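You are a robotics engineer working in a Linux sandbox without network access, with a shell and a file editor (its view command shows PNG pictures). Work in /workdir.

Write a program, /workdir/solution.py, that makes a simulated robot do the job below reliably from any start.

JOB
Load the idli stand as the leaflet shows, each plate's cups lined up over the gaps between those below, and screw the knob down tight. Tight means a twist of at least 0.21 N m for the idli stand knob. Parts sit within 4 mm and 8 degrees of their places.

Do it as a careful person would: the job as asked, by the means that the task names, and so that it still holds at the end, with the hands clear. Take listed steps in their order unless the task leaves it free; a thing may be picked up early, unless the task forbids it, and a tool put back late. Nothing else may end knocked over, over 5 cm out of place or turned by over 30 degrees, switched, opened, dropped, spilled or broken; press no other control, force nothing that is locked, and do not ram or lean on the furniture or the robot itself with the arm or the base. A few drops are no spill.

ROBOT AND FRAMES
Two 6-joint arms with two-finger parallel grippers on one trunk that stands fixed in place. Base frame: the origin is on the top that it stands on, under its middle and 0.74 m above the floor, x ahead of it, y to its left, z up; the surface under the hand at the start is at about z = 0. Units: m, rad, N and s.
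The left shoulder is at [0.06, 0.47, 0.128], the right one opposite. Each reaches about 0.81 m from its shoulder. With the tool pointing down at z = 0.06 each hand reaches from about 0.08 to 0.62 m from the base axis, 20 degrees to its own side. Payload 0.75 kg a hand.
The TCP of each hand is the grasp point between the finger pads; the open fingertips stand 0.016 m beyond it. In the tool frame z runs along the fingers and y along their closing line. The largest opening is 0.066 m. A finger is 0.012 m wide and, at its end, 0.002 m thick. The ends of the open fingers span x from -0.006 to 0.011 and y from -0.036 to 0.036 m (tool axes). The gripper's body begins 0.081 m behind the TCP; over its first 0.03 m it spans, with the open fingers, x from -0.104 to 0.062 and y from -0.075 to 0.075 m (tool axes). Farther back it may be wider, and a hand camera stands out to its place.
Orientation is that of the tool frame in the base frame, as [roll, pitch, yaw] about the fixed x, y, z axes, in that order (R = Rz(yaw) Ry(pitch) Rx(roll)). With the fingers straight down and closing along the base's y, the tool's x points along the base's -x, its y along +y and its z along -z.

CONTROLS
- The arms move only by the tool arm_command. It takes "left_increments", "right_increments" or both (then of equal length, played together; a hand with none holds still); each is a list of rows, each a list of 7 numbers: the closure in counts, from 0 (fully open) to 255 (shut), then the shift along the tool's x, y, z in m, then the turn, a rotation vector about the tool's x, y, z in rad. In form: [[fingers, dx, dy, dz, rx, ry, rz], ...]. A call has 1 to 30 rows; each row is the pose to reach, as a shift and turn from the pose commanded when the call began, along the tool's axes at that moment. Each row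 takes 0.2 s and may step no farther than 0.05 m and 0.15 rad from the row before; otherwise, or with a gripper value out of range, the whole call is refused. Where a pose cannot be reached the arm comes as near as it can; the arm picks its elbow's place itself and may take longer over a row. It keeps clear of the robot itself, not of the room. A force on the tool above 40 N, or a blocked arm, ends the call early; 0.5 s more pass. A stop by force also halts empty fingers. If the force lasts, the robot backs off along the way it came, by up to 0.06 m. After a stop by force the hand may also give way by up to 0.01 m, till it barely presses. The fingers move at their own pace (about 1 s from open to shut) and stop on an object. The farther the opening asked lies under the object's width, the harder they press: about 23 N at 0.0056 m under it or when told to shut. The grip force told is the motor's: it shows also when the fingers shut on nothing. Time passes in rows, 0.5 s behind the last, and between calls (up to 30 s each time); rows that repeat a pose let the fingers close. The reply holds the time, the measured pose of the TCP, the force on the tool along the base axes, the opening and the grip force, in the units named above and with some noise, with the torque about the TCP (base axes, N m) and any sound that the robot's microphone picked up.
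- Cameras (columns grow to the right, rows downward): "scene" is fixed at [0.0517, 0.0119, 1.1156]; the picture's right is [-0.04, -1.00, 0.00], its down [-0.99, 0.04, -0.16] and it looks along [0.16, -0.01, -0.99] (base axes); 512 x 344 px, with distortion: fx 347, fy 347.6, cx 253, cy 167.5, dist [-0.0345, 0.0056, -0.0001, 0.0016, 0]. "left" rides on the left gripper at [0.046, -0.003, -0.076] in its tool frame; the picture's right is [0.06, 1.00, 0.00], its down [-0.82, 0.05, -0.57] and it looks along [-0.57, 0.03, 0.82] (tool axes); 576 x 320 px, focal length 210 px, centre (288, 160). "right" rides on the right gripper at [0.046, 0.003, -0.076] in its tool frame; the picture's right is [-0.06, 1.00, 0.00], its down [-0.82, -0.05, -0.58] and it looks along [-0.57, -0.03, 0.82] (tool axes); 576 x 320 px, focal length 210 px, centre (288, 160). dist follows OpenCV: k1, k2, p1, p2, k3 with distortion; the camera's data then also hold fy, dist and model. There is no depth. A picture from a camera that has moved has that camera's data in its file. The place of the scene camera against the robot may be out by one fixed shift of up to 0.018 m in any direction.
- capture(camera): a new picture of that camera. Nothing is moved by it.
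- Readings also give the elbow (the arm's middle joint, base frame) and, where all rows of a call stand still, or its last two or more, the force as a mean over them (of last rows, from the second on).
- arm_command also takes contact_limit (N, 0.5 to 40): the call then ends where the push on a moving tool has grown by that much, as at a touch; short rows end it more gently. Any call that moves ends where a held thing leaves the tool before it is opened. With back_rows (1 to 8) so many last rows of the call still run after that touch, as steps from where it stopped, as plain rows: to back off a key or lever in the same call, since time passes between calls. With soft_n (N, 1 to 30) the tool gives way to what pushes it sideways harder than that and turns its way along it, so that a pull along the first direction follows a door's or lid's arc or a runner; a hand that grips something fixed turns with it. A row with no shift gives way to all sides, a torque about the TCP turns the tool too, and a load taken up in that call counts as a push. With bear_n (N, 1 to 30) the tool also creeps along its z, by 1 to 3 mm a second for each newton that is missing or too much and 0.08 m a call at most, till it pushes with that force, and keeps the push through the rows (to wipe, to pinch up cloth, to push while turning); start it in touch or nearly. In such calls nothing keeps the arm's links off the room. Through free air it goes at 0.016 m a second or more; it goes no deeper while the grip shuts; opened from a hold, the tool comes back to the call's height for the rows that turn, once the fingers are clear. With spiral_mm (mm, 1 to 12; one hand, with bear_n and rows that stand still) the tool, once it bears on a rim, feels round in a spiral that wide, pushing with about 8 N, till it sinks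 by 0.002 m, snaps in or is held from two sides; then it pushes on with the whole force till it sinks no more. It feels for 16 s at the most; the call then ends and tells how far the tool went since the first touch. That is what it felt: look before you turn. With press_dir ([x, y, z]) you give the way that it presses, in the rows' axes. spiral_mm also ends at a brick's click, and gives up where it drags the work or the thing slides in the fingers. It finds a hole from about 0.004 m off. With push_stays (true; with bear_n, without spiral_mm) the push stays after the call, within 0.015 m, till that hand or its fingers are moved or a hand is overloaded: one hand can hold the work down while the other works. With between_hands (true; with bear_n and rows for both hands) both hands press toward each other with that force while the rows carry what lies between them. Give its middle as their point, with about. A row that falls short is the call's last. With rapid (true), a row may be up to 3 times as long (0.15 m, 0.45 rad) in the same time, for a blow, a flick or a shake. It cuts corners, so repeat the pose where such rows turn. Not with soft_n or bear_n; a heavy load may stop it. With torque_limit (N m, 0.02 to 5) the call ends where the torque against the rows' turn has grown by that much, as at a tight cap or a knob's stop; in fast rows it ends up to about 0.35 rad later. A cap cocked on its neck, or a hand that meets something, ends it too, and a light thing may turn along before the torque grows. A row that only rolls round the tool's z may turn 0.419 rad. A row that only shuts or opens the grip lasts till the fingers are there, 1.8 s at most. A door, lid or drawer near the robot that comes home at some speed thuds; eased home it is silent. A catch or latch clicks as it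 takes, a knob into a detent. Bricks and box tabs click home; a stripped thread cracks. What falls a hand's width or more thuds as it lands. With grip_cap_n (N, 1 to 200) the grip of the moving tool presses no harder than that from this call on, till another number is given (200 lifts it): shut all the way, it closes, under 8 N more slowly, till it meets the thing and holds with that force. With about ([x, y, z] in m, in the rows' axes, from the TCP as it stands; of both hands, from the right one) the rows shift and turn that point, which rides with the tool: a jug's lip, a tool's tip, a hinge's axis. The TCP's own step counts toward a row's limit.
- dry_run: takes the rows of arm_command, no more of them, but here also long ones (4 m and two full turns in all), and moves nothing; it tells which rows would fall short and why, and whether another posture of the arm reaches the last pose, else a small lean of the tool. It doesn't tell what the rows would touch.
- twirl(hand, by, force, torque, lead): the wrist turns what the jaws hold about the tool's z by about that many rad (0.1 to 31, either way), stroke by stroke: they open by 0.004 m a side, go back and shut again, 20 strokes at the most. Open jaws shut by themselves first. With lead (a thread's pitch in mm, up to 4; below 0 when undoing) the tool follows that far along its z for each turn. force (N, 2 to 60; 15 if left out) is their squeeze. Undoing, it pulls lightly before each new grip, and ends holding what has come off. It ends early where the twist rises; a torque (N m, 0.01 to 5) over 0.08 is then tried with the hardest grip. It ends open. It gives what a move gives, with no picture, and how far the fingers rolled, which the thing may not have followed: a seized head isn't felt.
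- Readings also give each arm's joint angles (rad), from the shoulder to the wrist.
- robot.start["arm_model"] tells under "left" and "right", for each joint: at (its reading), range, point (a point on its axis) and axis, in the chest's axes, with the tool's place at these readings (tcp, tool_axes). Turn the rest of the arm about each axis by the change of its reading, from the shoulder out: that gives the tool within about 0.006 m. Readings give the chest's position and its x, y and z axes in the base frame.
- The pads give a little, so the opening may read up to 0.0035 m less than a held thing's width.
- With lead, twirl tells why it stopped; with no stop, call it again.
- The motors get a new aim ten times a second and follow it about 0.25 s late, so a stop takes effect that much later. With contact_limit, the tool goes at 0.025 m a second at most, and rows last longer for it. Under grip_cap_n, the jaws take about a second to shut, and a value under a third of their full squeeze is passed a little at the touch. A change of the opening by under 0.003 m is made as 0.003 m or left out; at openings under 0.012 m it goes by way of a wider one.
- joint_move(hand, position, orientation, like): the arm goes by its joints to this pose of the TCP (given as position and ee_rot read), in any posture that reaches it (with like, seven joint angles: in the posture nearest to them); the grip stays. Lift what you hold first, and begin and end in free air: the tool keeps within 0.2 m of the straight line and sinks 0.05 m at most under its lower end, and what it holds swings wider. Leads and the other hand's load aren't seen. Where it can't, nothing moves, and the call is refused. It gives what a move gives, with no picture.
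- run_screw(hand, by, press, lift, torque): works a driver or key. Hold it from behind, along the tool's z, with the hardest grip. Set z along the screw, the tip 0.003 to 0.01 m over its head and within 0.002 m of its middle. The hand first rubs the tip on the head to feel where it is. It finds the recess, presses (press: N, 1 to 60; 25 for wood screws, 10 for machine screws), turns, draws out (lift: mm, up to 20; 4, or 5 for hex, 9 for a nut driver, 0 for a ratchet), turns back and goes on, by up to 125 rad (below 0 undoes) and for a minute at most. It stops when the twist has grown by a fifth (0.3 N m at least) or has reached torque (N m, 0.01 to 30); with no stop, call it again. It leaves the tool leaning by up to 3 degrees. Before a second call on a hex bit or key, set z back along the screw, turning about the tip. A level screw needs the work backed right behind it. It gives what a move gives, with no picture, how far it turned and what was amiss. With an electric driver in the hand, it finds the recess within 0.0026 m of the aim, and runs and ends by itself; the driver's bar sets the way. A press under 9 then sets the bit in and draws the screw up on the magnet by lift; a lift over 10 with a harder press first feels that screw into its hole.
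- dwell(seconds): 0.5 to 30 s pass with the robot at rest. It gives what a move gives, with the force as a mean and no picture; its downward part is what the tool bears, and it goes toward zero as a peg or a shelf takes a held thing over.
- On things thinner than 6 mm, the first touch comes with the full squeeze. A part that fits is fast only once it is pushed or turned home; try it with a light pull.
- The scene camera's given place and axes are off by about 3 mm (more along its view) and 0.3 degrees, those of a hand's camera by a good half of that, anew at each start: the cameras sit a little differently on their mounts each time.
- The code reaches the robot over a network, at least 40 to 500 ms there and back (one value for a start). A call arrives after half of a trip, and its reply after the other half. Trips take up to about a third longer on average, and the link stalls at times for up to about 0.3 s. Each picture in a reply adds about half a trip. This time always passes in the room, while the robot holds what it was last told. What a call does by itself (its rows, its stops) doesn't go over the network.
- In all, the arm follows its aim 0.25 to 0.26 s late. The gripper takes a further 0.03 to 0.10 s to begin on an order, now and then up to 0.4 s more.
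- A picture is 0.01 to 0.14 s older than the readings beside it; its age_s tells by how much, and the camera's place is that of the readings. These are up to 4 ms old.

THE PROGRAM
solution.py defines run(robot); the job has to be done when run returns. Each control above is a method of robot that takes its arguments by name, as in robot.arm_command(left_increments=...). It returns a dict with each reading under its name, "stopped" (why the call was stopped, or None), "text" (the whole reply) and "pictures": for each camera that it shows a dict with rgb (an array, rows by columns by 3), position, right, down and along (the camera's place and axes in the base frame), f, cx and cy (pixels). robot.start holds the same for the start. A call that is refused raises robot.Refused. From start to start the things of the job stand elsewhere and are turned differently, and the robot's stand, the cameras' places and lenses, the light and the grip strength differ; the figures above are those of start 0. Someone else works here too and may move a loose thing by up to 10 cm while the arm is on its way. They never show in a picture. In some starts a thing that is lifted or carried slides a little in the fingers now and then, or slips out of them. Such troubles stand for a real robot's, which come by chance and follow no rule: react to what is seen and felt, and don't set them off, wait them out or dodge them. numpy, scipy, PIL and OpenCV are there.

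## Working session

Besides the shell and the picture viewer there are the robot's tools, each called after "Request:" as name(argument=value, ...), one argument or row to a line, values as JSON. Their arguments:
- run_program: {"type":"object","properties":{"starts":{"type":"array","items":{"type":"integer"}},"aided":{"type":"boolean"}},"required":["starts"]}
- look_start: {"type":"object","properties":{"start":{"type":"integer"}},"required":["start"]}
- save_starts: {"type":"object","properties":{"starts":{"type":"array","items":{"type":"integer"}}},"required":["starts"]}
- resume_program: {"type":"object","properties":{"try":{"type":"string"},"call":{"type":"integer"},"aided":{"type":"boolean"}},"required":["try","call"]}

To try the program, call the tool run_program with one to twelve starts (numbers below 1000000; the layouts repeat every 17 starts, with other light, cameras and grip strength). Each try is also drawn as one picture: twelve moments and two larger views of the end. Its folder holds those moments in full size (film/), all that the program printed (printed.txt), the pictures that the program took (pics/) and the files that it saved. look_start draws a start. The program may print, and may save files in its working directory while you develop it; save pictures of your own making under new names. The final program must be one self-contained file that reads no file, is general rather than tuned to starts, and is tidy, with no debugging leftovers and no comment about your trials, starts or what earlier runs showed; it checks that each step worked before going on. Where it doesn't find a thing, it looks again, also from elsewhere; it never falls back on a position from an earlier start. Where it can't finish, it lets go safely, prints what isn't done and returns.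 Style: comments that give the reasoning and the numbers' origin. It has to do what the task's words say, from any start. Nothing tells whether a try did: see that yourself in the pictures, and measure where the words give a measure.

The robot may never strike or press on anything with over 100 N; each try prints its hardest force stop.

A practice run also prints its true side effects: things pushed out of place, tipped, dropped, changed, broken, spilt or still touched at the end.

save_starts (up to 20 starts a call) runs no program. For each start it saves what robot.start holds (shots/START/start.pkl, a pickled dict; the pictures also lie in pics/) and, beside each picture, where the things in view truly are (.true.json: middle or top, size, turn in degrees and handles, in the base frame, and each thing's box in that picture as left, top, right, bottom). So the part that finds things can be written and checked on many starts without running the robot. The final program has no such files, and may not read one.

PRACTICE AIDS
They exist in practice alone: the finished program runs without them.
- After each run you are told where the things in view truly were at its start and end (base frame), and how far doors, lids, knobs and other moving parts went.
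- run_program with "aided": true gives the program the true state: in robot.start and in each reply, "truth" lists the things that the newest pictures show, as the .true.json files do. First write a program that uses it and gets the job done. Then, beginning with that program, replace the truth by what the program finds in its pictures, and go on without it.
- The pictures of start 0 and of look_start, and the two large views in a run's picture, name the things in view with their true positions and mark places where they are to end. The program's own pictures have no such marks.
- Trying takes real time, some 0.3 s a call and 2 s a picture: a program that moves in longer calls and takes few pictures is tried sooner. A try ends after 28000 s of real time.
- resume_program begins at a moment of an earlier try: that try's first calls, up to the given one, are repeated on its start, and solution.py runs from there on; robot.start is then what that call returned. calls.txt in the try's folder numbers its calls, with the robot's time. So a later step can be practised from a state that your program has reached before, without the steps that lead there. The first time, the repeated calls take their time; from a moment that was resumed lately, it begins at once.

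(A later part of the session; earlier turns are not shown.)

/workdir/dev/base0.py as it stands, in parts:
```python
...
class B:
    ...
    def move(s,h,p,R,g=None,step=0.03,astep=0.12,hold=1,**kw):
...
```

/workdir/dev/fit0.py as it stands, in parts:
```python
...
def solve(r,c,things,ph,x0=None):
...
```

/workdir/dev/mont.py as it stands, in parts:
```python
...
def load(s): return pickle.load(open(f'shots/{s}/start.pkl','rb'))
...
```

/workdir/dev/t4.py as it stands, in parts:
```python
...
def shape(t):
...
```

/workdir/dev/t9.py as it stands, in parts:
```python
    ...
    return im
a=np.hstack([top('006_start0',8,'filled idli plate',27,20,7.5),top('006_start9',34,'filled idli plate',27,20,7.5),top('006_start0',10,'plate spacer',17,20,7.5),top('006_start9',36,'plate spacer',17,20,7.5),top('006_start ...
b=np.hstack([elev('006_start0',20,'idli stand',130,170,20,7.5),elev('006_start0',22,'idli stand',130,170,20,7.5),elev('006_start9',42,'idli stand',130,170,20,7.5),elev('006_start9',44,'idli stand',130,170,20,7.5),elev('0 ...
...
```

View /workdir/v/a.png

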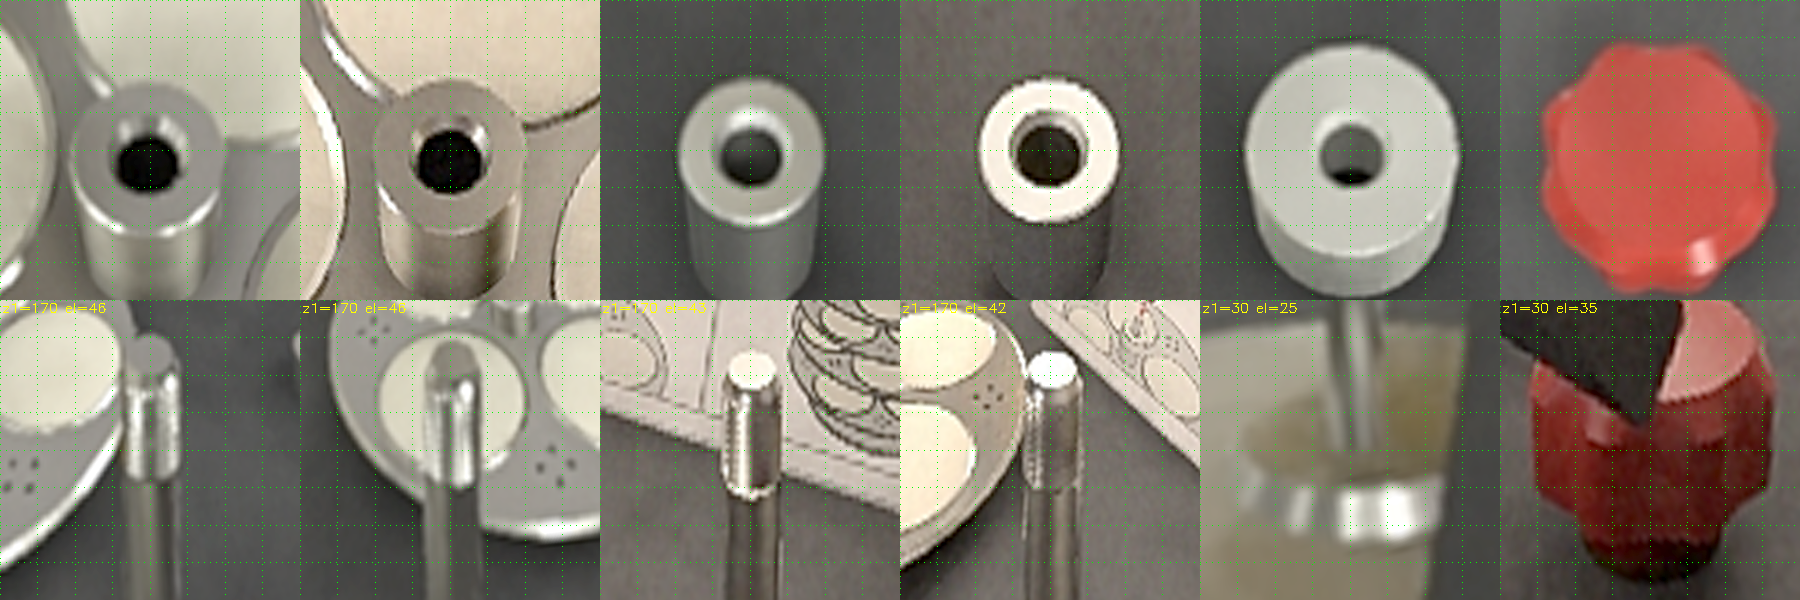

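```bash
mkdir -p /workdir/src; cd /workdir; cat > src/a_geom.py <<'E'
import cv2
import numpy as np

MM = 1e-3
DEG = np.pi / 180
UP = np.array([0.0, 0.0, 1.0])
QUARTER = np.pi / 2

# ---------------------------------------------------------------- the parts
# Sizes measured in close-up pictures. A part's frame lies on its axis, at the
# level where it would touch the table.
HEIGHT = {"spacer": 17 * MM, "collar": 9 * MM, "plate": 27 * MM, "knob": 26 * MM, "stand": 162 * MM}
RADIUS = {"spacer": 9.5 * MM, "collar": 14.2 * MM, "plate": 83 * MM, "knob": 16.4 * MM, "stand": 60.3 * MM}
HUB_RADIUS = 10 * MM
SHEET = 14 * MM           # top of a plate's sheet, and of the batter
CUP_RING, CUP_RADIUS = 46.6 * MM, 28.5 * MM
BORE, CHAMFER = 4.3 * MM, 1.0 * MM
FOOT = 3.6 * MM           # thickness of the stand's disc
ROD_RADIUS, THREAD_RADIUS, THREAD_LENGTH = 3.7 * MM, 4.0 * MM, 14 * MM


# ----------------------------------------------------------------- geometry
def turn(vector):
    return cv2.Rodrigues(np.asarray(vector, float))[0]


def turn_vector(matrix):
    sine = 0.5 * np.array([matrix[2, 1] - matrix[1, 2], matrix[0, 2] - matrix[2, 0], matrix[1, 0] - matrix[0, 1]])
    size = np.linalg.norm(sine)
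    return sine * np.arctan2(size, (np.trace(matrix) - 1) / 2) / max(size, 1e-12)


def frame(position=(0, 0, 0), axes=None):
    pose = np.eye(4)
    pose[:3, 3] = position
    if axes is not None:
        pose[:3, :3] = axes
    return pose


def twist(six):
    """Pose from a shift and a rotation vector."""
    return frame(six[:3], turn(six[3:]))


def spin(axis, angle):
    return frame(axes=turn(np.eye(3)[axis] * angle))


def inverse(pose):
    return frame(-pose[:3, :3].T @ pose[:3, 3], pose[:3, :3].T)


def carry(pose, points):
    return points @ pose[:3, :3].T + pose[:3, 3]


def shifted(pose, shift):
    return frame(shift) @ pose


def adjoint(pose):
    """Takes a small twist given in `pose`'s frame into the frame that `pose` is given in."""
    out = np.zeros((6, 6))
    out[:3, :3] = out[3:, 3:] = pose[:3, :3]
    out[:3, 3:] = np.cross(pose[:3, 3], pose[:3, :3].T).T
    return out


def wrap(angle, period=2 * np.pi):
    return (angle + period / 2) % period - period / 2


def unit(angle):
    angle = np.asarray(angle, float)
    return np.stack([np.cos(angle), np.sin(angle), 0 * angle], -1)


def attitude(heading, lean):
    """Tool axes with the fingers leaning from straight down toward `heading`, the camera behind them."""
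    return (spin(2, heading) @ spin(1, np.pi - lean))[:3, :3]


def read_pose(reply, side):
    roll, pitch, yaw = reply[side + "_ee_rot"]
    return frame(reply[side + "_position"]) @ spin(2, yaw) @ spin(1, pitch) @ spin(0, roll)


def camera_pose(picture):
    u, _, v = np.linalg.svd(np.column_stack([picture["right"], picture["down"], picture["along"]]))
    return frame(picture["position"], u @ v)


# --------------------------------------------------------------- arm model
class Chain:
    """Kinematics of one arm: as its motors read it, and as it truly is for given error terms."""

    AXES = (2, 1, 1, 2, 1, 2)
    # Spreads of the error terms. The joints' zero offsets make up the stated
    # 2 to 6 degrees; the mount's spread is the stated one.
    SPREAD = np.concatenate([
        [0.012, 0.012, 0.015, 0.03, 0.03, 0.03],          # joint zeros
        [0.003] * 3 + [0.008] * 3,                        # foot of the arm
        ([0.0004] * 3 + [0.0015] * 3) * 5,                # links
        [0.0015] * 3 + [0.004] * 3,                       # camera mount
        [0.02] * 4,                                       # sag under its own weight, rad per m of lever
        [0.01] * 4,                                       # more sag under a plate
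    ])

    def __init__(self, start, side):
        model = start["arm_model"][side]
        points = np.array(model["point"]) + start["chest position"]
        tcp = np.array(model["tcp"]) + start["chest position"]
        self.shoulder = points[1]
        self.upper = np.linalg.norm(points[3] - points[1])
        self.fore = np.linalg.norm(points[5] - points[3])
        self.hand = np.linalg.norm(tcp - points[5])
        self.mount = inverse(read_pose(start, side)) @ camera_pose(start["pictures"][side])

    def joints(self, pose):
        """Bearing, upper arm's slope, elbow's bend (0 is straight), forearm roll, wrist bend, hand roll."""
        to_wrist = pose[:3, 3] - self.hand * pose[:3, 2] - self.shoulder
        span = np.linalg.norm(to_wrist)
        cosine = (span ** 2 - self.upper ** 2 - self.fore ** 2) / (2 * self.upper * self.fore)
        elbow = np.arccos(np.clip(cosine, -1, 1))
        bearing = np.arctan2(to_wrist[1], to_wrist[0])
        slope = np.arccos(to_wrist[2] / span) - np.arctan2(self.fore * np.sin(elbow),
                                                           self.upper + self.fore * np.cos(elbow))
        wrist = (turn(UP * bearing) @ turn([0, slope + elbow, 0])).T @ pose[:3, :3]
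        return np.array([bearing, slope, elbow, np.arctan2(wrist[1, 2], wrist[0, 2]),
                         np.arccos(np.clip(wrist[2, 2], -1, 1)), np.arctan2(wrist[2, 1], -wrist[2, 0])])

    def links(self, angles, faults=np.zeros((6, 6))):
        """The frame ahead of each joint, then the tool's."""
        pose, out = frame(self.shoulder), []
        for axis, angle, fault, length in zip(self.AXES, angles, faults, (0, self.upper, self.fore, 0, 0, self.hand)):
            out.append(pose @ twist(fault))
            pose = out[-1] @ spin(axis, angle) @ frame(UP * length)
        return out + [pose]

    def true(self, read, errors, load):
        """True tool and camera poses for a read pose, and the camera's twist (base frame) per error term."""
        angles = self.joints(read)
        weight_at = read[:3, 3] - 0.1 * read[:3, 2]
        levers = np.zeros((6, 8))
        for j, link in enumerate(self.links(angles)[1:5], 1):
            for k, point in ((j - 1, weight_at), (j + 3, read[:3, 3])):
                levers[j, k] = -np.cross(link[:3, self.AXES[j]], point - link[:3, 3])[2]
        levers[:, 4:] *= load
        links = self.links(angles + errors[:6] + levers @ errors[48:], errors[6:42].reshape(6, 6))
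        camera = links[6] @ self.mount @ twist(errors[42:48])
        moves = [adjoint(link) for link in links[:6]]
        by_joint = np.column_stack([move[:, 3 + axis] for move, axis in zip(moves, self.AXES)])
        return links[6], camera, np.hstack([by_joint, *moves, adjoint(camera), by_joint @ levers])
E
cat > src/b_see.py <<'E'


# ----------------------------------------------------------------- pictures
# Corners of one finger in the tool frame: x, distance outward from its pad, z.
FINGER = np.array([[-7, 0, 17], [7, 0, 17], [-7, 3, 17], [7, 3, 17], [-24, 0, -45], [24, 0, -45],
                   [-24, 17, -45], [24, 17, -45], [36, 0, -52], [36, 22, -52]]) * MM


class View:
    """One picture of a hand camera, with the pose that the motors read for it."""

    def __init__(self, picture, side, chain, width, load):
        self.side, self.load = side, load
        self.read = camera_pose(picture) @ inverse(chain.mount)
        self.focal = picture["f"]
        self.centre = np.array([picture["cx"], picture["cy"]]) - 0.5
        # The square root evens out the grain between dark and bright areas.
        self.colour = cv2.GaussianBlur(np.sqrt(picture["rgb"].astype(np.float32) / 255), (0, 0), 0.6)
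        self.gray = self.colour.mean(axis=2)
        self.red = 2 * (self.colour[..., 0] - self.colour[..., 1])
        self.free = np.zeros(self.gray.shape, np.uint8)
        self.free[3:-3, 3:-3] = 1
        for sign in (-1, 1):
            corners = (FINGER + [0, width / 2, 0]) * [1, sign, 1]
            pixels = self.project(carry(inverse(chain.mount), corners)).astype(np.int32)
            cv2.fillConvexPoly(self.free, cv2.convexHull(pixels), 0)
        self.free = cv2.erode(self.free, np.ones((7, 7), np.uint8))
        self.blinds = []     # discs that hide what is behind them: (pose in the camera's frame, radius)

    def project(self, points):
        pixels = points[..., :2] / np.maximum(points[..., 2:], 5 * MM) * self.focal + self.centre
        return np.clip(pixels, -1e4, 1e4)

    def sees(self, points):
        pixels = self.project(points)
        seen = (points[..., 2] > 0.02) & (sample(self.free, pixels, cv2.INTER_NEAREST) > 0)
        for disc, radius in self.blinds:
            middle, normal = disc[:3, 3], disc[:3, 2]
            share = (middle @ normal) / (points @ normal + 1e-9)
            inside = np.linalg.norm(points * share[..., None] - middle, axis=-1) < radius
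            seen &= ~(inside & (share > 0) & (share < 1) & (abs((points - middle) @ normal) > 6 * MM))
        return seen


def sample(image, pixels, how=cv2.INTER_LINEAR):
    grid = pixels.astype(np.float32).reshape(-1, pixels.shape[-2], 2)
    return cv2.remap(image, grid, None, how).reshape(pixels.shape[:-1] + image.shape[2:])


def outline(kind, eye, focal, bare_from=0.0):
    """Points on the edges that a part shows to an eye: rows of place, direction, outward direction, polarity.

    Polarity 1 means brighter inside, -1 darker inside, 0 either way.
    """
    rows = []

    def circle(radius, z, polarity, half=0, at=(0, 0, 0)):
        to_eye = eye - at - UP * z
        count = int(np.clip(2 * np.pi * radius * focal / np.linalg.norm(to_eye) / 3.5, 10, 56))
        out = unit(np.arctan2(to_eye[1], to_eye[0]) + (np.arange(count) + 0.5) * 2 * np.pi / count)
        out = out[half * (out @ to_eye - radius) >= 0]      # half: 1 the near side, -1 the far side
        rows.append(np.column_stack([out * radius + at + UP * z, np.cross(UP, out), out, np.full(len(out), polarity)]))

    def flanks(radius, low, high, polarity):
        away = np.hypot(eye[0], eye[1])
        if away < 2 * radius or high <= low:
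            return
        count = int(np.clip((high - low) * away * focal / np.sum((eye - UP * high) ** 2) / 3.5, 2, 24))
        for sign in (-1, 1):
            out = unit(np.arctan2(eye[1], eye[0]) + sign * np.arccos(radius / away))
            rows.append(np.array([[*(out * radius + UP * z), *UP, *out, polarity]
                                  for z in np.linspace(low, high, count)]))

    def bore(top):
        circle(BORE + CHAMFER, top, -1, 1)
        circle(BORE, top - CHAMFER, -1, -1)

    radius, top = RADIUS[kind], HEIGHT[kind]
    close = np.linalg.norm(eye - UP * top) < 0.2     # from farther off the small edges blur into each other
    if kind == "plate":
        for cup in unit(np.arange(4) * QUARTER):
            circle(CUP_RADIUS, SHEET, 1, at=cup * CUP_RING)
        circle(radius, SHEET, 1, -1)
        if close:
            bore(top)
            circle(HUB_RADIUS, top, 0, -1)
            flanks(HUB_RADIUS, SHEET + 2 * MM, top - 2 * MM, 0)
    elif kind == "stand":
        if bare_from < 20 * MM:
            circle(radius, FOOT, 1)
        flanks(THREAD_RADIUS, max(bare_from, top - THREAD_LENGTH) + MM, top - 2 * MM, 0)
        flanks(ROD_RADIUS, max(bare_from + 6 * MM, top - 0.07), top - THREAD_LENGTH - 3 * MM, 0)
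    elif kind == "knob":
        # Six lobes; this is their mean radius, and that of the flat top.
        circle(14.8 * MM, top - 1.5 * MM, 1, -1)
        circle(15.3 * MM, 9.5 * MM, 1, 1)
        flanks(15.8 * MM, 11 * MM, top - 4 * MM, 1)
    else:
        circle(radius, top, 1, -1)
        circle(radius - 0.2 * MM, top, 1, 1)
        if close:
            bore(top)
            flanks(radius, 2 * MM, top - 2 * MM, 0)
            circle(radius, 0, 0, 1)
    return np.vstack(rows) if rows else np.zeros((0, 10))


class Contour:
    """A part's outline laid over a picture, for a pose given in the camera's frame."""

    def __init__(self, view, kind, pose, bare_from=0.0):
        self.view, self.kind, self.pose = view, kind, pose
        self.image = view.red if kind == "knob" else view.gray
        rows = outline(kind, inverse(pose)[:3, 3], view.focal, bare_from)
        self.total = len(rows)
        self.rows = rows[view.sees(carry(pose, rows[:, :3]))] if len(rows) else rows
        self.support = 0.0

    def lay(self, motion):
        """Pixels, outward normals, and the pixels moved along those per unit of twist."""
        pose = self.pose @ twist(motion)
        points = carry(pose, self.rows[:, :3])
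        pixels = self.view.project(points)
        along, out = (self.view.project(points + 1e-5 * self.rows[:, k:k + 3] @ pose[:3, :3].T) - pixels for k in (3, 6))
        normals = along[:, ::-1] * [1, -1] / (np.linalg.norm(along, axis=1, keepdims=True) + 1e-12)
        normals *= np.sign(np.sum(normals * out, axis=1, keepdims=True))
        slope = np.column_stack([normals, -np.sum(normals * points[:, :2], axis=1) / points[:, 2]])
        slope = slope * self.view.focal / points[:, 2:] @ pose[:3, :3]
        return pixels, normals, np.hstack([slope, np.cross(self.rows[:, :3], slope)])

    def steps(self, pixels, normals, half):
        """Brightness step across each edge point, signed so that the expected one is positive."""
        step = sample(self.image, pixels - half * normals) - sample(self.image, pixels + half * normals)
        return np.where(self.rows[:, 9] == 0, abs(step), step * self.rows[:, 9])

    def best_shift(self, reach):
        """The shift in the picture, up to `reach` pixels, at which most of the outline meets an edge."""
        pixels, normals, _ = self.lay(np.zeros(6))
        ticks = np.arange(-np.ceil(reach), np.ceil(reach) + 1)
        shifts = np.stack(np.meshgrid(ticks, ticks), -1).reshape(-1, 1, 2)
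        # Capped, so that one glaring edge cannot outvote many faint ones.
        scores = np.tanh(self.steps(pixels + shifts, normals, 1.2) / 0.1).mean(axis=1)
        scores -= 0.1 * np.sum(shifts[:, 0] ** 2, axis=1) / reach ** 2
        return shifts[scores.argmax(), 0], scores.max()

    def edges(self, pixels, normals, reach):
        """Distance along each normal to the best edge within `reach` pixels, and whether there is one."""
        ticks = np.arange(-reach - 0.5, reach + 0.6, 0.5)
        steps = self.steps(pixels + ticks[:, None, None] * normals, normals, 0.8)
        peaks = (steps[1:-1] >= steps[:-2]) & (steps[1:-1] > steps[2:]) & (steps[1:-1] > 0.018)
        rank = peaks * np.sqrt(abs(steps[1:-1])) * np.exp(-(ticks[1:-1, None] / reach) ** 2)
        best, index = rank.argmax(axis=0) + 1, np.arange(len(pixels))
        before, peak, after = (steps[best + k, index] for k in (-1, 0, 1))
        fine = np.clip(0.25 * (before - after) / np.minimum(before - 2 * peak + after, -1e-6), -0.25, 0.25)
        return ticks[best] + fine, rank.max(axis=0) > 0


def align(contours, prior):
    """Twists that bring the contours onto the picture's edges, given their joint covariance.

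    Returns the twists and their covariance, and leaves with each contour the
    share of its points that found an edge.
    """
    count = len(contours)
    motion, stiffness = np.zeros((count, 6)), np.linalg.inv(prior)
    shifts = []
    for k, contour in enumerate(contours):
        slopes = contour.lay(motion[k])[2]
        spread = np.sqrt(np.einsum("ni,ij,nj->n", slopes, prior[6 * k:6 * k + 6, 6 * k:6 * k + 6], slopes).max())
        shifts.append(contour.best_shift(np.clip(2.5 * spread, 2, 28))[0])
    for reach, tolerance in ((3, 2.0), (3, 1.2), (2, 0.8), (2, 0.7), (1.5, 0.7)):
        targets = []
        for k, contour in enumerate(contours):
            pixels, normals, _ = contour.lay(motion[k])
            distance, found = contour.edges(pixels + shifts[k], normals, reach)
            targets.append((pixels + shifts[k] + normals * distance[:, None], found))
            contour.support = np.mean(found & (abs(distance) < 1.0))
        for step in range(3):
            information, pull = stiffness.copy(), -stiffness @ motion.ravel()
            for k, (contour, (target, found)) in enumerate(zip(contours, targets)):
                pixels, normals, slopes = contour.lay(motion[k])
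                miss = np.sum((target - pixels) * normals, axis=1)
                # One pixel per point: three times the scatter, as the errors along an edge go together.
                weight = found / (1 + (miss / (tolerance + (0 if step else np.linalg.norm(shifts[k])))) ** 2)
                if contour.kind == "knob":
                    weight = weight / 4
                information[6 * k:6 * k + 6, 6 * k:6 * k + 6] += slopes.T @ (slopes * weight[:, None])
                pull[6 * k:6 * k + 6] += slopes.T @ (weight * miss)
            motion += np.linalg.solve(information, pull).reshape(count, 6)
        shifts = np.zeros((count, 2))
    return motion.ravel(), np.linalg.inv(information)


# ---------------------------------------------------------------- the world
class Thing:
    def __init__(self, kind, index):
        self.kind, self.index = kind, index     # index: where its x, y, z and yaw stand in the state
        self.bare_from = 0.0                    # for the stand: the height from which its rod shows


class World:
    """Kalman filter over both arms' error terms and the places of the things.

    The read pose of a hand is degrees off, but in a way that a few constant
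    terms describe. Every picture of things of known size on the flat table
    refines those terms along with the places.
    """

    NEEDED = {"plate": 0.5, "stand": 0.4, "spacer": 0.5, "collar": 0.5, "knob": 0.35}   # share of an outline

    def __init__(self, chains):
        self.chains, size = chains, len(Chain.SPREAD)
        self.terms = {side: slice(k * size, (k + 1) * size) for k, side in enumerate(chains)}
        self.mean = np.zeros(size * len(chains))
        self.cov = np.diag(np.tile(Chain.SPREAD, len(chains)) ** 2)
        self.things = []

    def add(self, kind, place, spread, on=None):
        """Enters a thing at x, y, z, yaw; with `on`, its x and y go with those of that thing."""
        size = len(self.mean)
        grow = np.vstack([np.eye(size), np.zeros((4, size))])
        if on:
            grow[size:size + 2, on.index:on.index + 2] = np.eye(2)
        self.mean = np.r_[self.mean, place]
        self.cov = grow @ self.cov @ grow.T
        self.cov[size:, size:] += np.diag(np.square(spread))
        self.things.append(Thing(kind, size))
        return self.things[-1]

    def loosen(self, things, spread):
        """Allows for the things having moved, together, by about this x, y, z and yaw."""
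        for axis, amount in enumerate(spread):
            where = [thing.index + axis for thing in things]
            self.cov[np.ix_(where, where)] += amount ** 2

    def place(self, thing):
        return self.mean[thing.index:thing.index + 3].copy()

    def yaw(self, thing):
        return self.mean[thing.index + 3]

    def pose(self, thing):
        return frame(self.place(thing), turn(UP * self.yaw(thing)))

    def all(self, kind):
        return [thing for thing in self.things if thing.kind == kind]

    def true(self, side, read, load):
        return self.chains[side].true(read, self.mean[self.terms[side]], load)

    def camera(self, view):
        return self.true(view.side, view.read, view.load)[1]

    def observe(self, view, things=None):
        """Takes in a picture. Returns the things that it confirms, and those that it should show but doesn't."""
        _, camera, by_term = self.true(view.side, view.read, view.load)
        things, missed, entries = self.things if things is None else things, [], []
        for thing in things:
            pose = inverse(camera) @ self.pose(thing)
            contour = Contour(view, thing.kind, pose, thing.bare_from)
            height = (inverse(pose)[2, 3] - SHEET) / np.linalg.norm(pose[:3, 3])
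            # Far or grazing views add bias rather than knowledge.
            if (len(contour.rows) >= max(8, 0.3 * contour.total) and np.linalg.norm(pose[:3, 3]) < 0.6
                    and (height > 0.2 or thing.kind == "stand")):
                entries.append((thing, contour))
        while entries:
            gain = np.zeros((6 * len(entries), len(self.mean)))
            by_camera = np.vstack([-adjoint(inverse(contour.pose)) for _, contour in entries])
            gain[:, self.terms[view.side]] = by_camera @ adjoint(inverse(camera)) @ by_term
            for k, (thing, _) in enumerate(entries):
                gain[6 * k:6 * k + 3, thing.index:thing.index + 3] = self.pose(thing)[:3, :3].T
                gain[6 * k + 5, thing.index + 3] = 1
            # What the terms leave unexplained in a camera's pose, and the bias of one outline's fit.
            stray = np.diag(np.repeat([0.25 * MM, 0.0012], 3) ** 2)
            bias = np.diag(np.tile(np.repeat([0.2 * MM, 0.002], 3), len(entries)) ** 2)
            prior = gain @ self.cov @ gain.T + by_camera @ stray @ by_camera.T + bias
            motion, posterior = align([contour for _, contour in entries], prior)
            worst = min(entries, key=lambda entry: entry[1].support - self.NEEDED[entry[0].kind])
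            if worst[1].support < self.NEEDED[worst[0].kind]:
                entries.remove(worst)
                missed.append(worst[0])
                continue
            blend = np.linalg.solve(prior, gain @ self.cov).T
            self.mean = self.mean + blend @ motion
            self.cov = self.cov - blend @ (prior - posterior) @ blend.T
            self.cov = (self.cov + self.cov.T) / 2
            break
        return [thing for thing, _ in entries], missed
E
cat > dev/lib.py <<'E'
import pickle,glob,sys,time
for f in sorted(glob.glob('/workdir/src/[a-y]_*.py')): exec(open(f).read())
np.set_printoptions(precision=2, suppress=True, linewidth=200)
KIND={'idli stand':'stand','plate spacer':'spacer','filled idli plate':'plate','locking collar':'collar','idli stand knob':'knob'}
def draw(view,rgb,contours,sc=1.5,label=''):
    im=rgb[:,:,::-1].copy(); 
    edge=cv2.morphologyEx(view.free,cv2.MORPH_GRADIENT,np.ones((2,2),np.uint8))>0; im[edge]=(255,128,0)
    im=cv2.resize(im,None,fx=sc,fy=sc,interpolation=cv2.INTER_CUBIC)
    for c,col in contours:
        if len(c.rows):
            for u in c.lay(np.zeros(6))[0]: cv2.circle(im,tuple(np.round(((u+.5)*sc-.5)*8).astype(int)),6,col,-1,cv2.LINE_AA,3)
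    im=np.ascontiguousarray(im[::-1,::-1]); cv2.putText(im,label,(5,15),0,.5,(0,255,255)); return im
def sheet(ims,nc,path='/workdir/v/a.png'):
    ims=list(ims)
    while len(ims)%nc: ims.append(ims[0]*0)
    cv2.imwrite(path,np.vstack([np.hstack(ims[i:i+nc]) for i in range(0,len(ims),nc)]))
E
cat > dev/t10.py <<'E'
exec(open('dev/lib.py').read())
run=sys.argv[1]
log=pickle.load(open(f'runs/{run}/log.pkl','rb')); st=pickle.load(open(f'runs/{run}/start.pkl','rb'))
chains={s:Chain(st,s) for s in ('left','right')}
for s in chains: print(abs(chains[s].links(chains[s].joints(read_pose(st,s)))[6]-read_pose(st,s)).max(),chains[s].upper,chains[s].fore,chains[s].hand)
W=World(chains); rng=np.random.default_rng(0)
truth={tuple(t['centre']):t for n,c,r in log for t in r['truth'] if t['name'] in KIND}
for t in truth.values():
    th=W.add(KIND[t['name']],np.r_[np.array(t['centre'][:2])+rng.normal(size=2)*.002,0,t['yaw']*DEG],[.01,.01,1e-4,.03]); th.t=t
ims=[]; t0=time.time()
for i,(n,c,r) in enumerate(log):
    if c=='scene': continue
    v=View(r['pictures'][c],c,chains[c],r['read'][c+'_width'],0)
    a=W.true(c,v.read,0)[0]; seen,miss=W.observe(v); b=W.true(c,v.read,0)[0]
    if len(sys.argv)>2: print(i,c[0],n[-10:].ljust(10),(b-a)[:3,3]*1e3,turn_vector(b[:3,:3]@a[:3,:3].T)/DEG,len(seen),[m.kind for m in miss])
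    cam=W.camera(v); ims.append(draw(v,r['pictures'][c]['rgb'],[(Contour(v,t.kind,inverse(cam)@W.pose(t)),(0,255,0) if t in seen else (0,0,255)) for t in seen+miss],label=str(i)))
print(time.time()-t0)
for t in W.things: print(t.kind,(W.place(t)[:2]-t.t['centre'][:2])*1e3,round(wrap(W.yaw(t)-t.t['yaw']*DEG)/DEG,1),end=' | ')
print()
for s in chains:
    e=W.mean[W.terms[s]]*1e3; print(s,'joint',e[:6],'base',e[6:12],'mount',e[42:48],'sag',e[48:52], 'links',abs(e[12:42].reshape(5,6)).max(0))
sheet([ims[k] for k in (7,9,17,19,30,37)],2)
E
python3 dev/t10.py 006_start9 v
```

```text
3.3306690738754696e-16 0.3058997711669625 0.2999925499074935 0.19981233695645526
1.1102230246251565e-16 0.30586752034173226 0.29992642431103 0.19980985961658645
1 l survey     [-2.33  0.89  2.78] [0.43 1.27 1.57] 3 []
2 l survey     [-0.08 -0.62 -0.04] [ 0.27 -0.24  0.39] 5 []
3 l survey     [ 0.81 -0.57 -1.1 ] [-0.27 -0.02 -0.1 ] 6 []
4 l survey     [-0.21 -0.9  -0.39] [ 0.17 -0.1  -0.03] 7 []
5 l survey     [-0.49 -0.57 -0.14] [-0.03 -0.16  0.  ] 8 []
6 l survey     [-0.2  -0.11 -0.16] [-0.01  0.04  0.03] 6 []
7 l  plate0.13 [-1.14  0.4   0.28] [-0.02  0.16  0.14] 6 []
8 l plate0.055 [-0.2  -0.07 -0.33] [0.02 0.07 0.02] 2 []
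9 l spacer0.13 [-0.    0.38 -0.57] [-0.09  0.09  0.  ] 6 []
10 l pacer0.055 [-0.57  0.43  0.51] [-0.04  0.09 -0.06] 6 []
11 l spacer0.13 [ 0.08 -0.17 -0.15] [ 0.01 -0.01  0.03] 4 []
12 l pacer0.055 [ 0.01  0.11 -0.04] [ 0.01  0.   -0.  ] 5 []
13 l  plate0.13 [ 0.01 -0.01 -0.45] [ 0.02  0.1  -0.03] 2 []
14 l plate0.055 [-0.07 -0.07 -0.64] [-0.04 -0.08  0.01] 1 []
15 l collar0.13 [ 0.06 -0.06  0.13] [ 0.01 -0.01 -0.02] 2 []
16 l ollar0.055 [-0.06  0.04  0.08] [-0.    0.01 -0.  ] 5 []
17 l rod215     [-0.05 -0.09  0.05] [0.01 0.01 0.  ] 4 []
18 l rod190     [-0.    0.02  0.03] [-0.   -0.01 -0.01] 4 []
19 l rod215     [-0.04  0.07  0.23] [-0.03 -0.01 -0.  ] 2 []
20 l rod190     [0.01 0.05 0.05] [-0.01  0.   -0.  ] 2 []
21 l rod215     [0. 0. 0.] [0. 0. 0.] 0 []
22 l rod190     [-0.03 -0.03 -0.05] [-0.01  0.01 -0.  ] 1 []
23 l stand      [ 0.01  0.01 -0.16] [0.   0.01 0.  ] 4 []
24 l stand      [ 0.   -0.02 -0.01] [ 0.  0. -0.] 3 []
25 l stand      [ 0.02 -0.05  0.01] [ 0.   -0.01 -0.02] 6 []
26 l stand      [-0.01  0.   -0.29] [-0.    0.02  0.  ] 7 []
27 r survey     [0.34 8.72 0.33] [ 2.2  -0.23  1.31] 1 []
28 r survey     [ 1.2  -1.07 -0.38] [0.3  0.17 0.02] 3 []
29 r survey     [ 1.13 -1.37 -0.79] [ 0.58 -0.06  0.08] 5 []
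30 r survey     [0.07 0.73 0.16] [-0.05  0.01  0.01] 6 []
31 r survey     [-0.  -0.5  0. ] [-0.12  0.14  0.03] 7 []
32 r survey     [ 0.47 -0.06  0.42] [ 0.02 -0.1  -0.02] 5 []
33 r  plate0.13 [0.53 0.68 1.2 ] [ 0.18 -0.14 -0.03] 4 []
34 r plate0.055 [ 0.06  0.25 -0.25] [ 0.04 -0.    0.01] 2 []
35 r spacer0.13 [ 1.19 -0.32 -0.34] [-0.11 -0.04 -0.07] 6 []
36 r pacer0.055 [-0.15 -0.13  0.23] [-0.    0.03  0.03] 3 []
37 r  plate0.13 [ 0.34 -0.3  -0.16] [-0.03  0.02  0.03] 1 []
38 r plate0.055 [-0.1  -0.17 -0.5 ] [ 0.06  0.03 -0.  ] 1 []
39 r d knob0.13 [ 0.17 -0.   -0.27] [-0.02 -0.01 -0.03] 8 ['plate']
40 r  knob0.055 [ 0.04 -0.02 -0.07] [-0.   -0.01 -0.01] 8 ['plate']
41 r rod215     [-0.13  0.04  0.18] [ 0.03 -0.02  0.  ] 1 []
42 r rod190     [-0.11 -0.05  0.18] [ 0.01 -0.04  0.02] 2 []
43 r rod215     [-0.03 -0.04 -0.01] [ 0.01 -0.01  0.01] 1 []
44 r rod190     [0.01 0.01 0.1 ] [ 0.01 -0.01  0.01] 2 []
45 r rod215     [-0.05  0.06  0.11] [-0.01  0.02 -0.02] 3 []
46 r rod190     [-0.08  0.02  0.11] [-0.01  0.01 -0.01] 4 []
47 r stand      [ 0.01  0.04 -0.03] [-0.    0.01 -0.  ] 6 []
48 r stand      [-0.   -0.01  0.02] [ 0.01 -0.    0.  ] 4 []
49 r stand      [ 0.   -0.    0.05] [0. 0. 0.] 5 []
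50 r stand      [-0.    0.01  0.01] [ 0. -0.  0.] 6 []
1.608149766921997
stand [1.79 2.97] -0.0 | spacer [0.2  1.66] 0.0 | plate [0.2 3.9] 0.5 | spacer [0.84 2.02] -0.0 | plate [2.93 2.88] 0.7 | spacer [0.23 2.94] 0.0 | plate [-0.95  3.63] 0.7 | spacer [1.61 2.2 ] -0.0 | plate [4.06 2.17] 0.3 | collar [0.72 2.58] 0.0 | knob [1.39 1.89] -0.0 | 
left joint [  6.22   6.49   3.72  -3.28  11.74 -32.99] base [ 0.13  0.36  2.16  0.12 -3.95  2.76] mount [ 0.42  0.18 -1.03  2.15 -1.03 -1.63] sag [-1.   -3.13  3.91  4.48] links [0.21 0.25 0.35 1.   0.13 0.31]
right joint [ -7.06   4.64  -5.78  48.08 -20.35 -24.34] base [-1.98 -2.62 -0.   -1.81 -0.46 -3.14] mount [-0.53  0.81  2.65  0.   -1.78 -1.64] sag [-1.74 -8.45 -2.18 -0.69] links [0.1  0.1  0.43 0.64 0.34 0.47]
```

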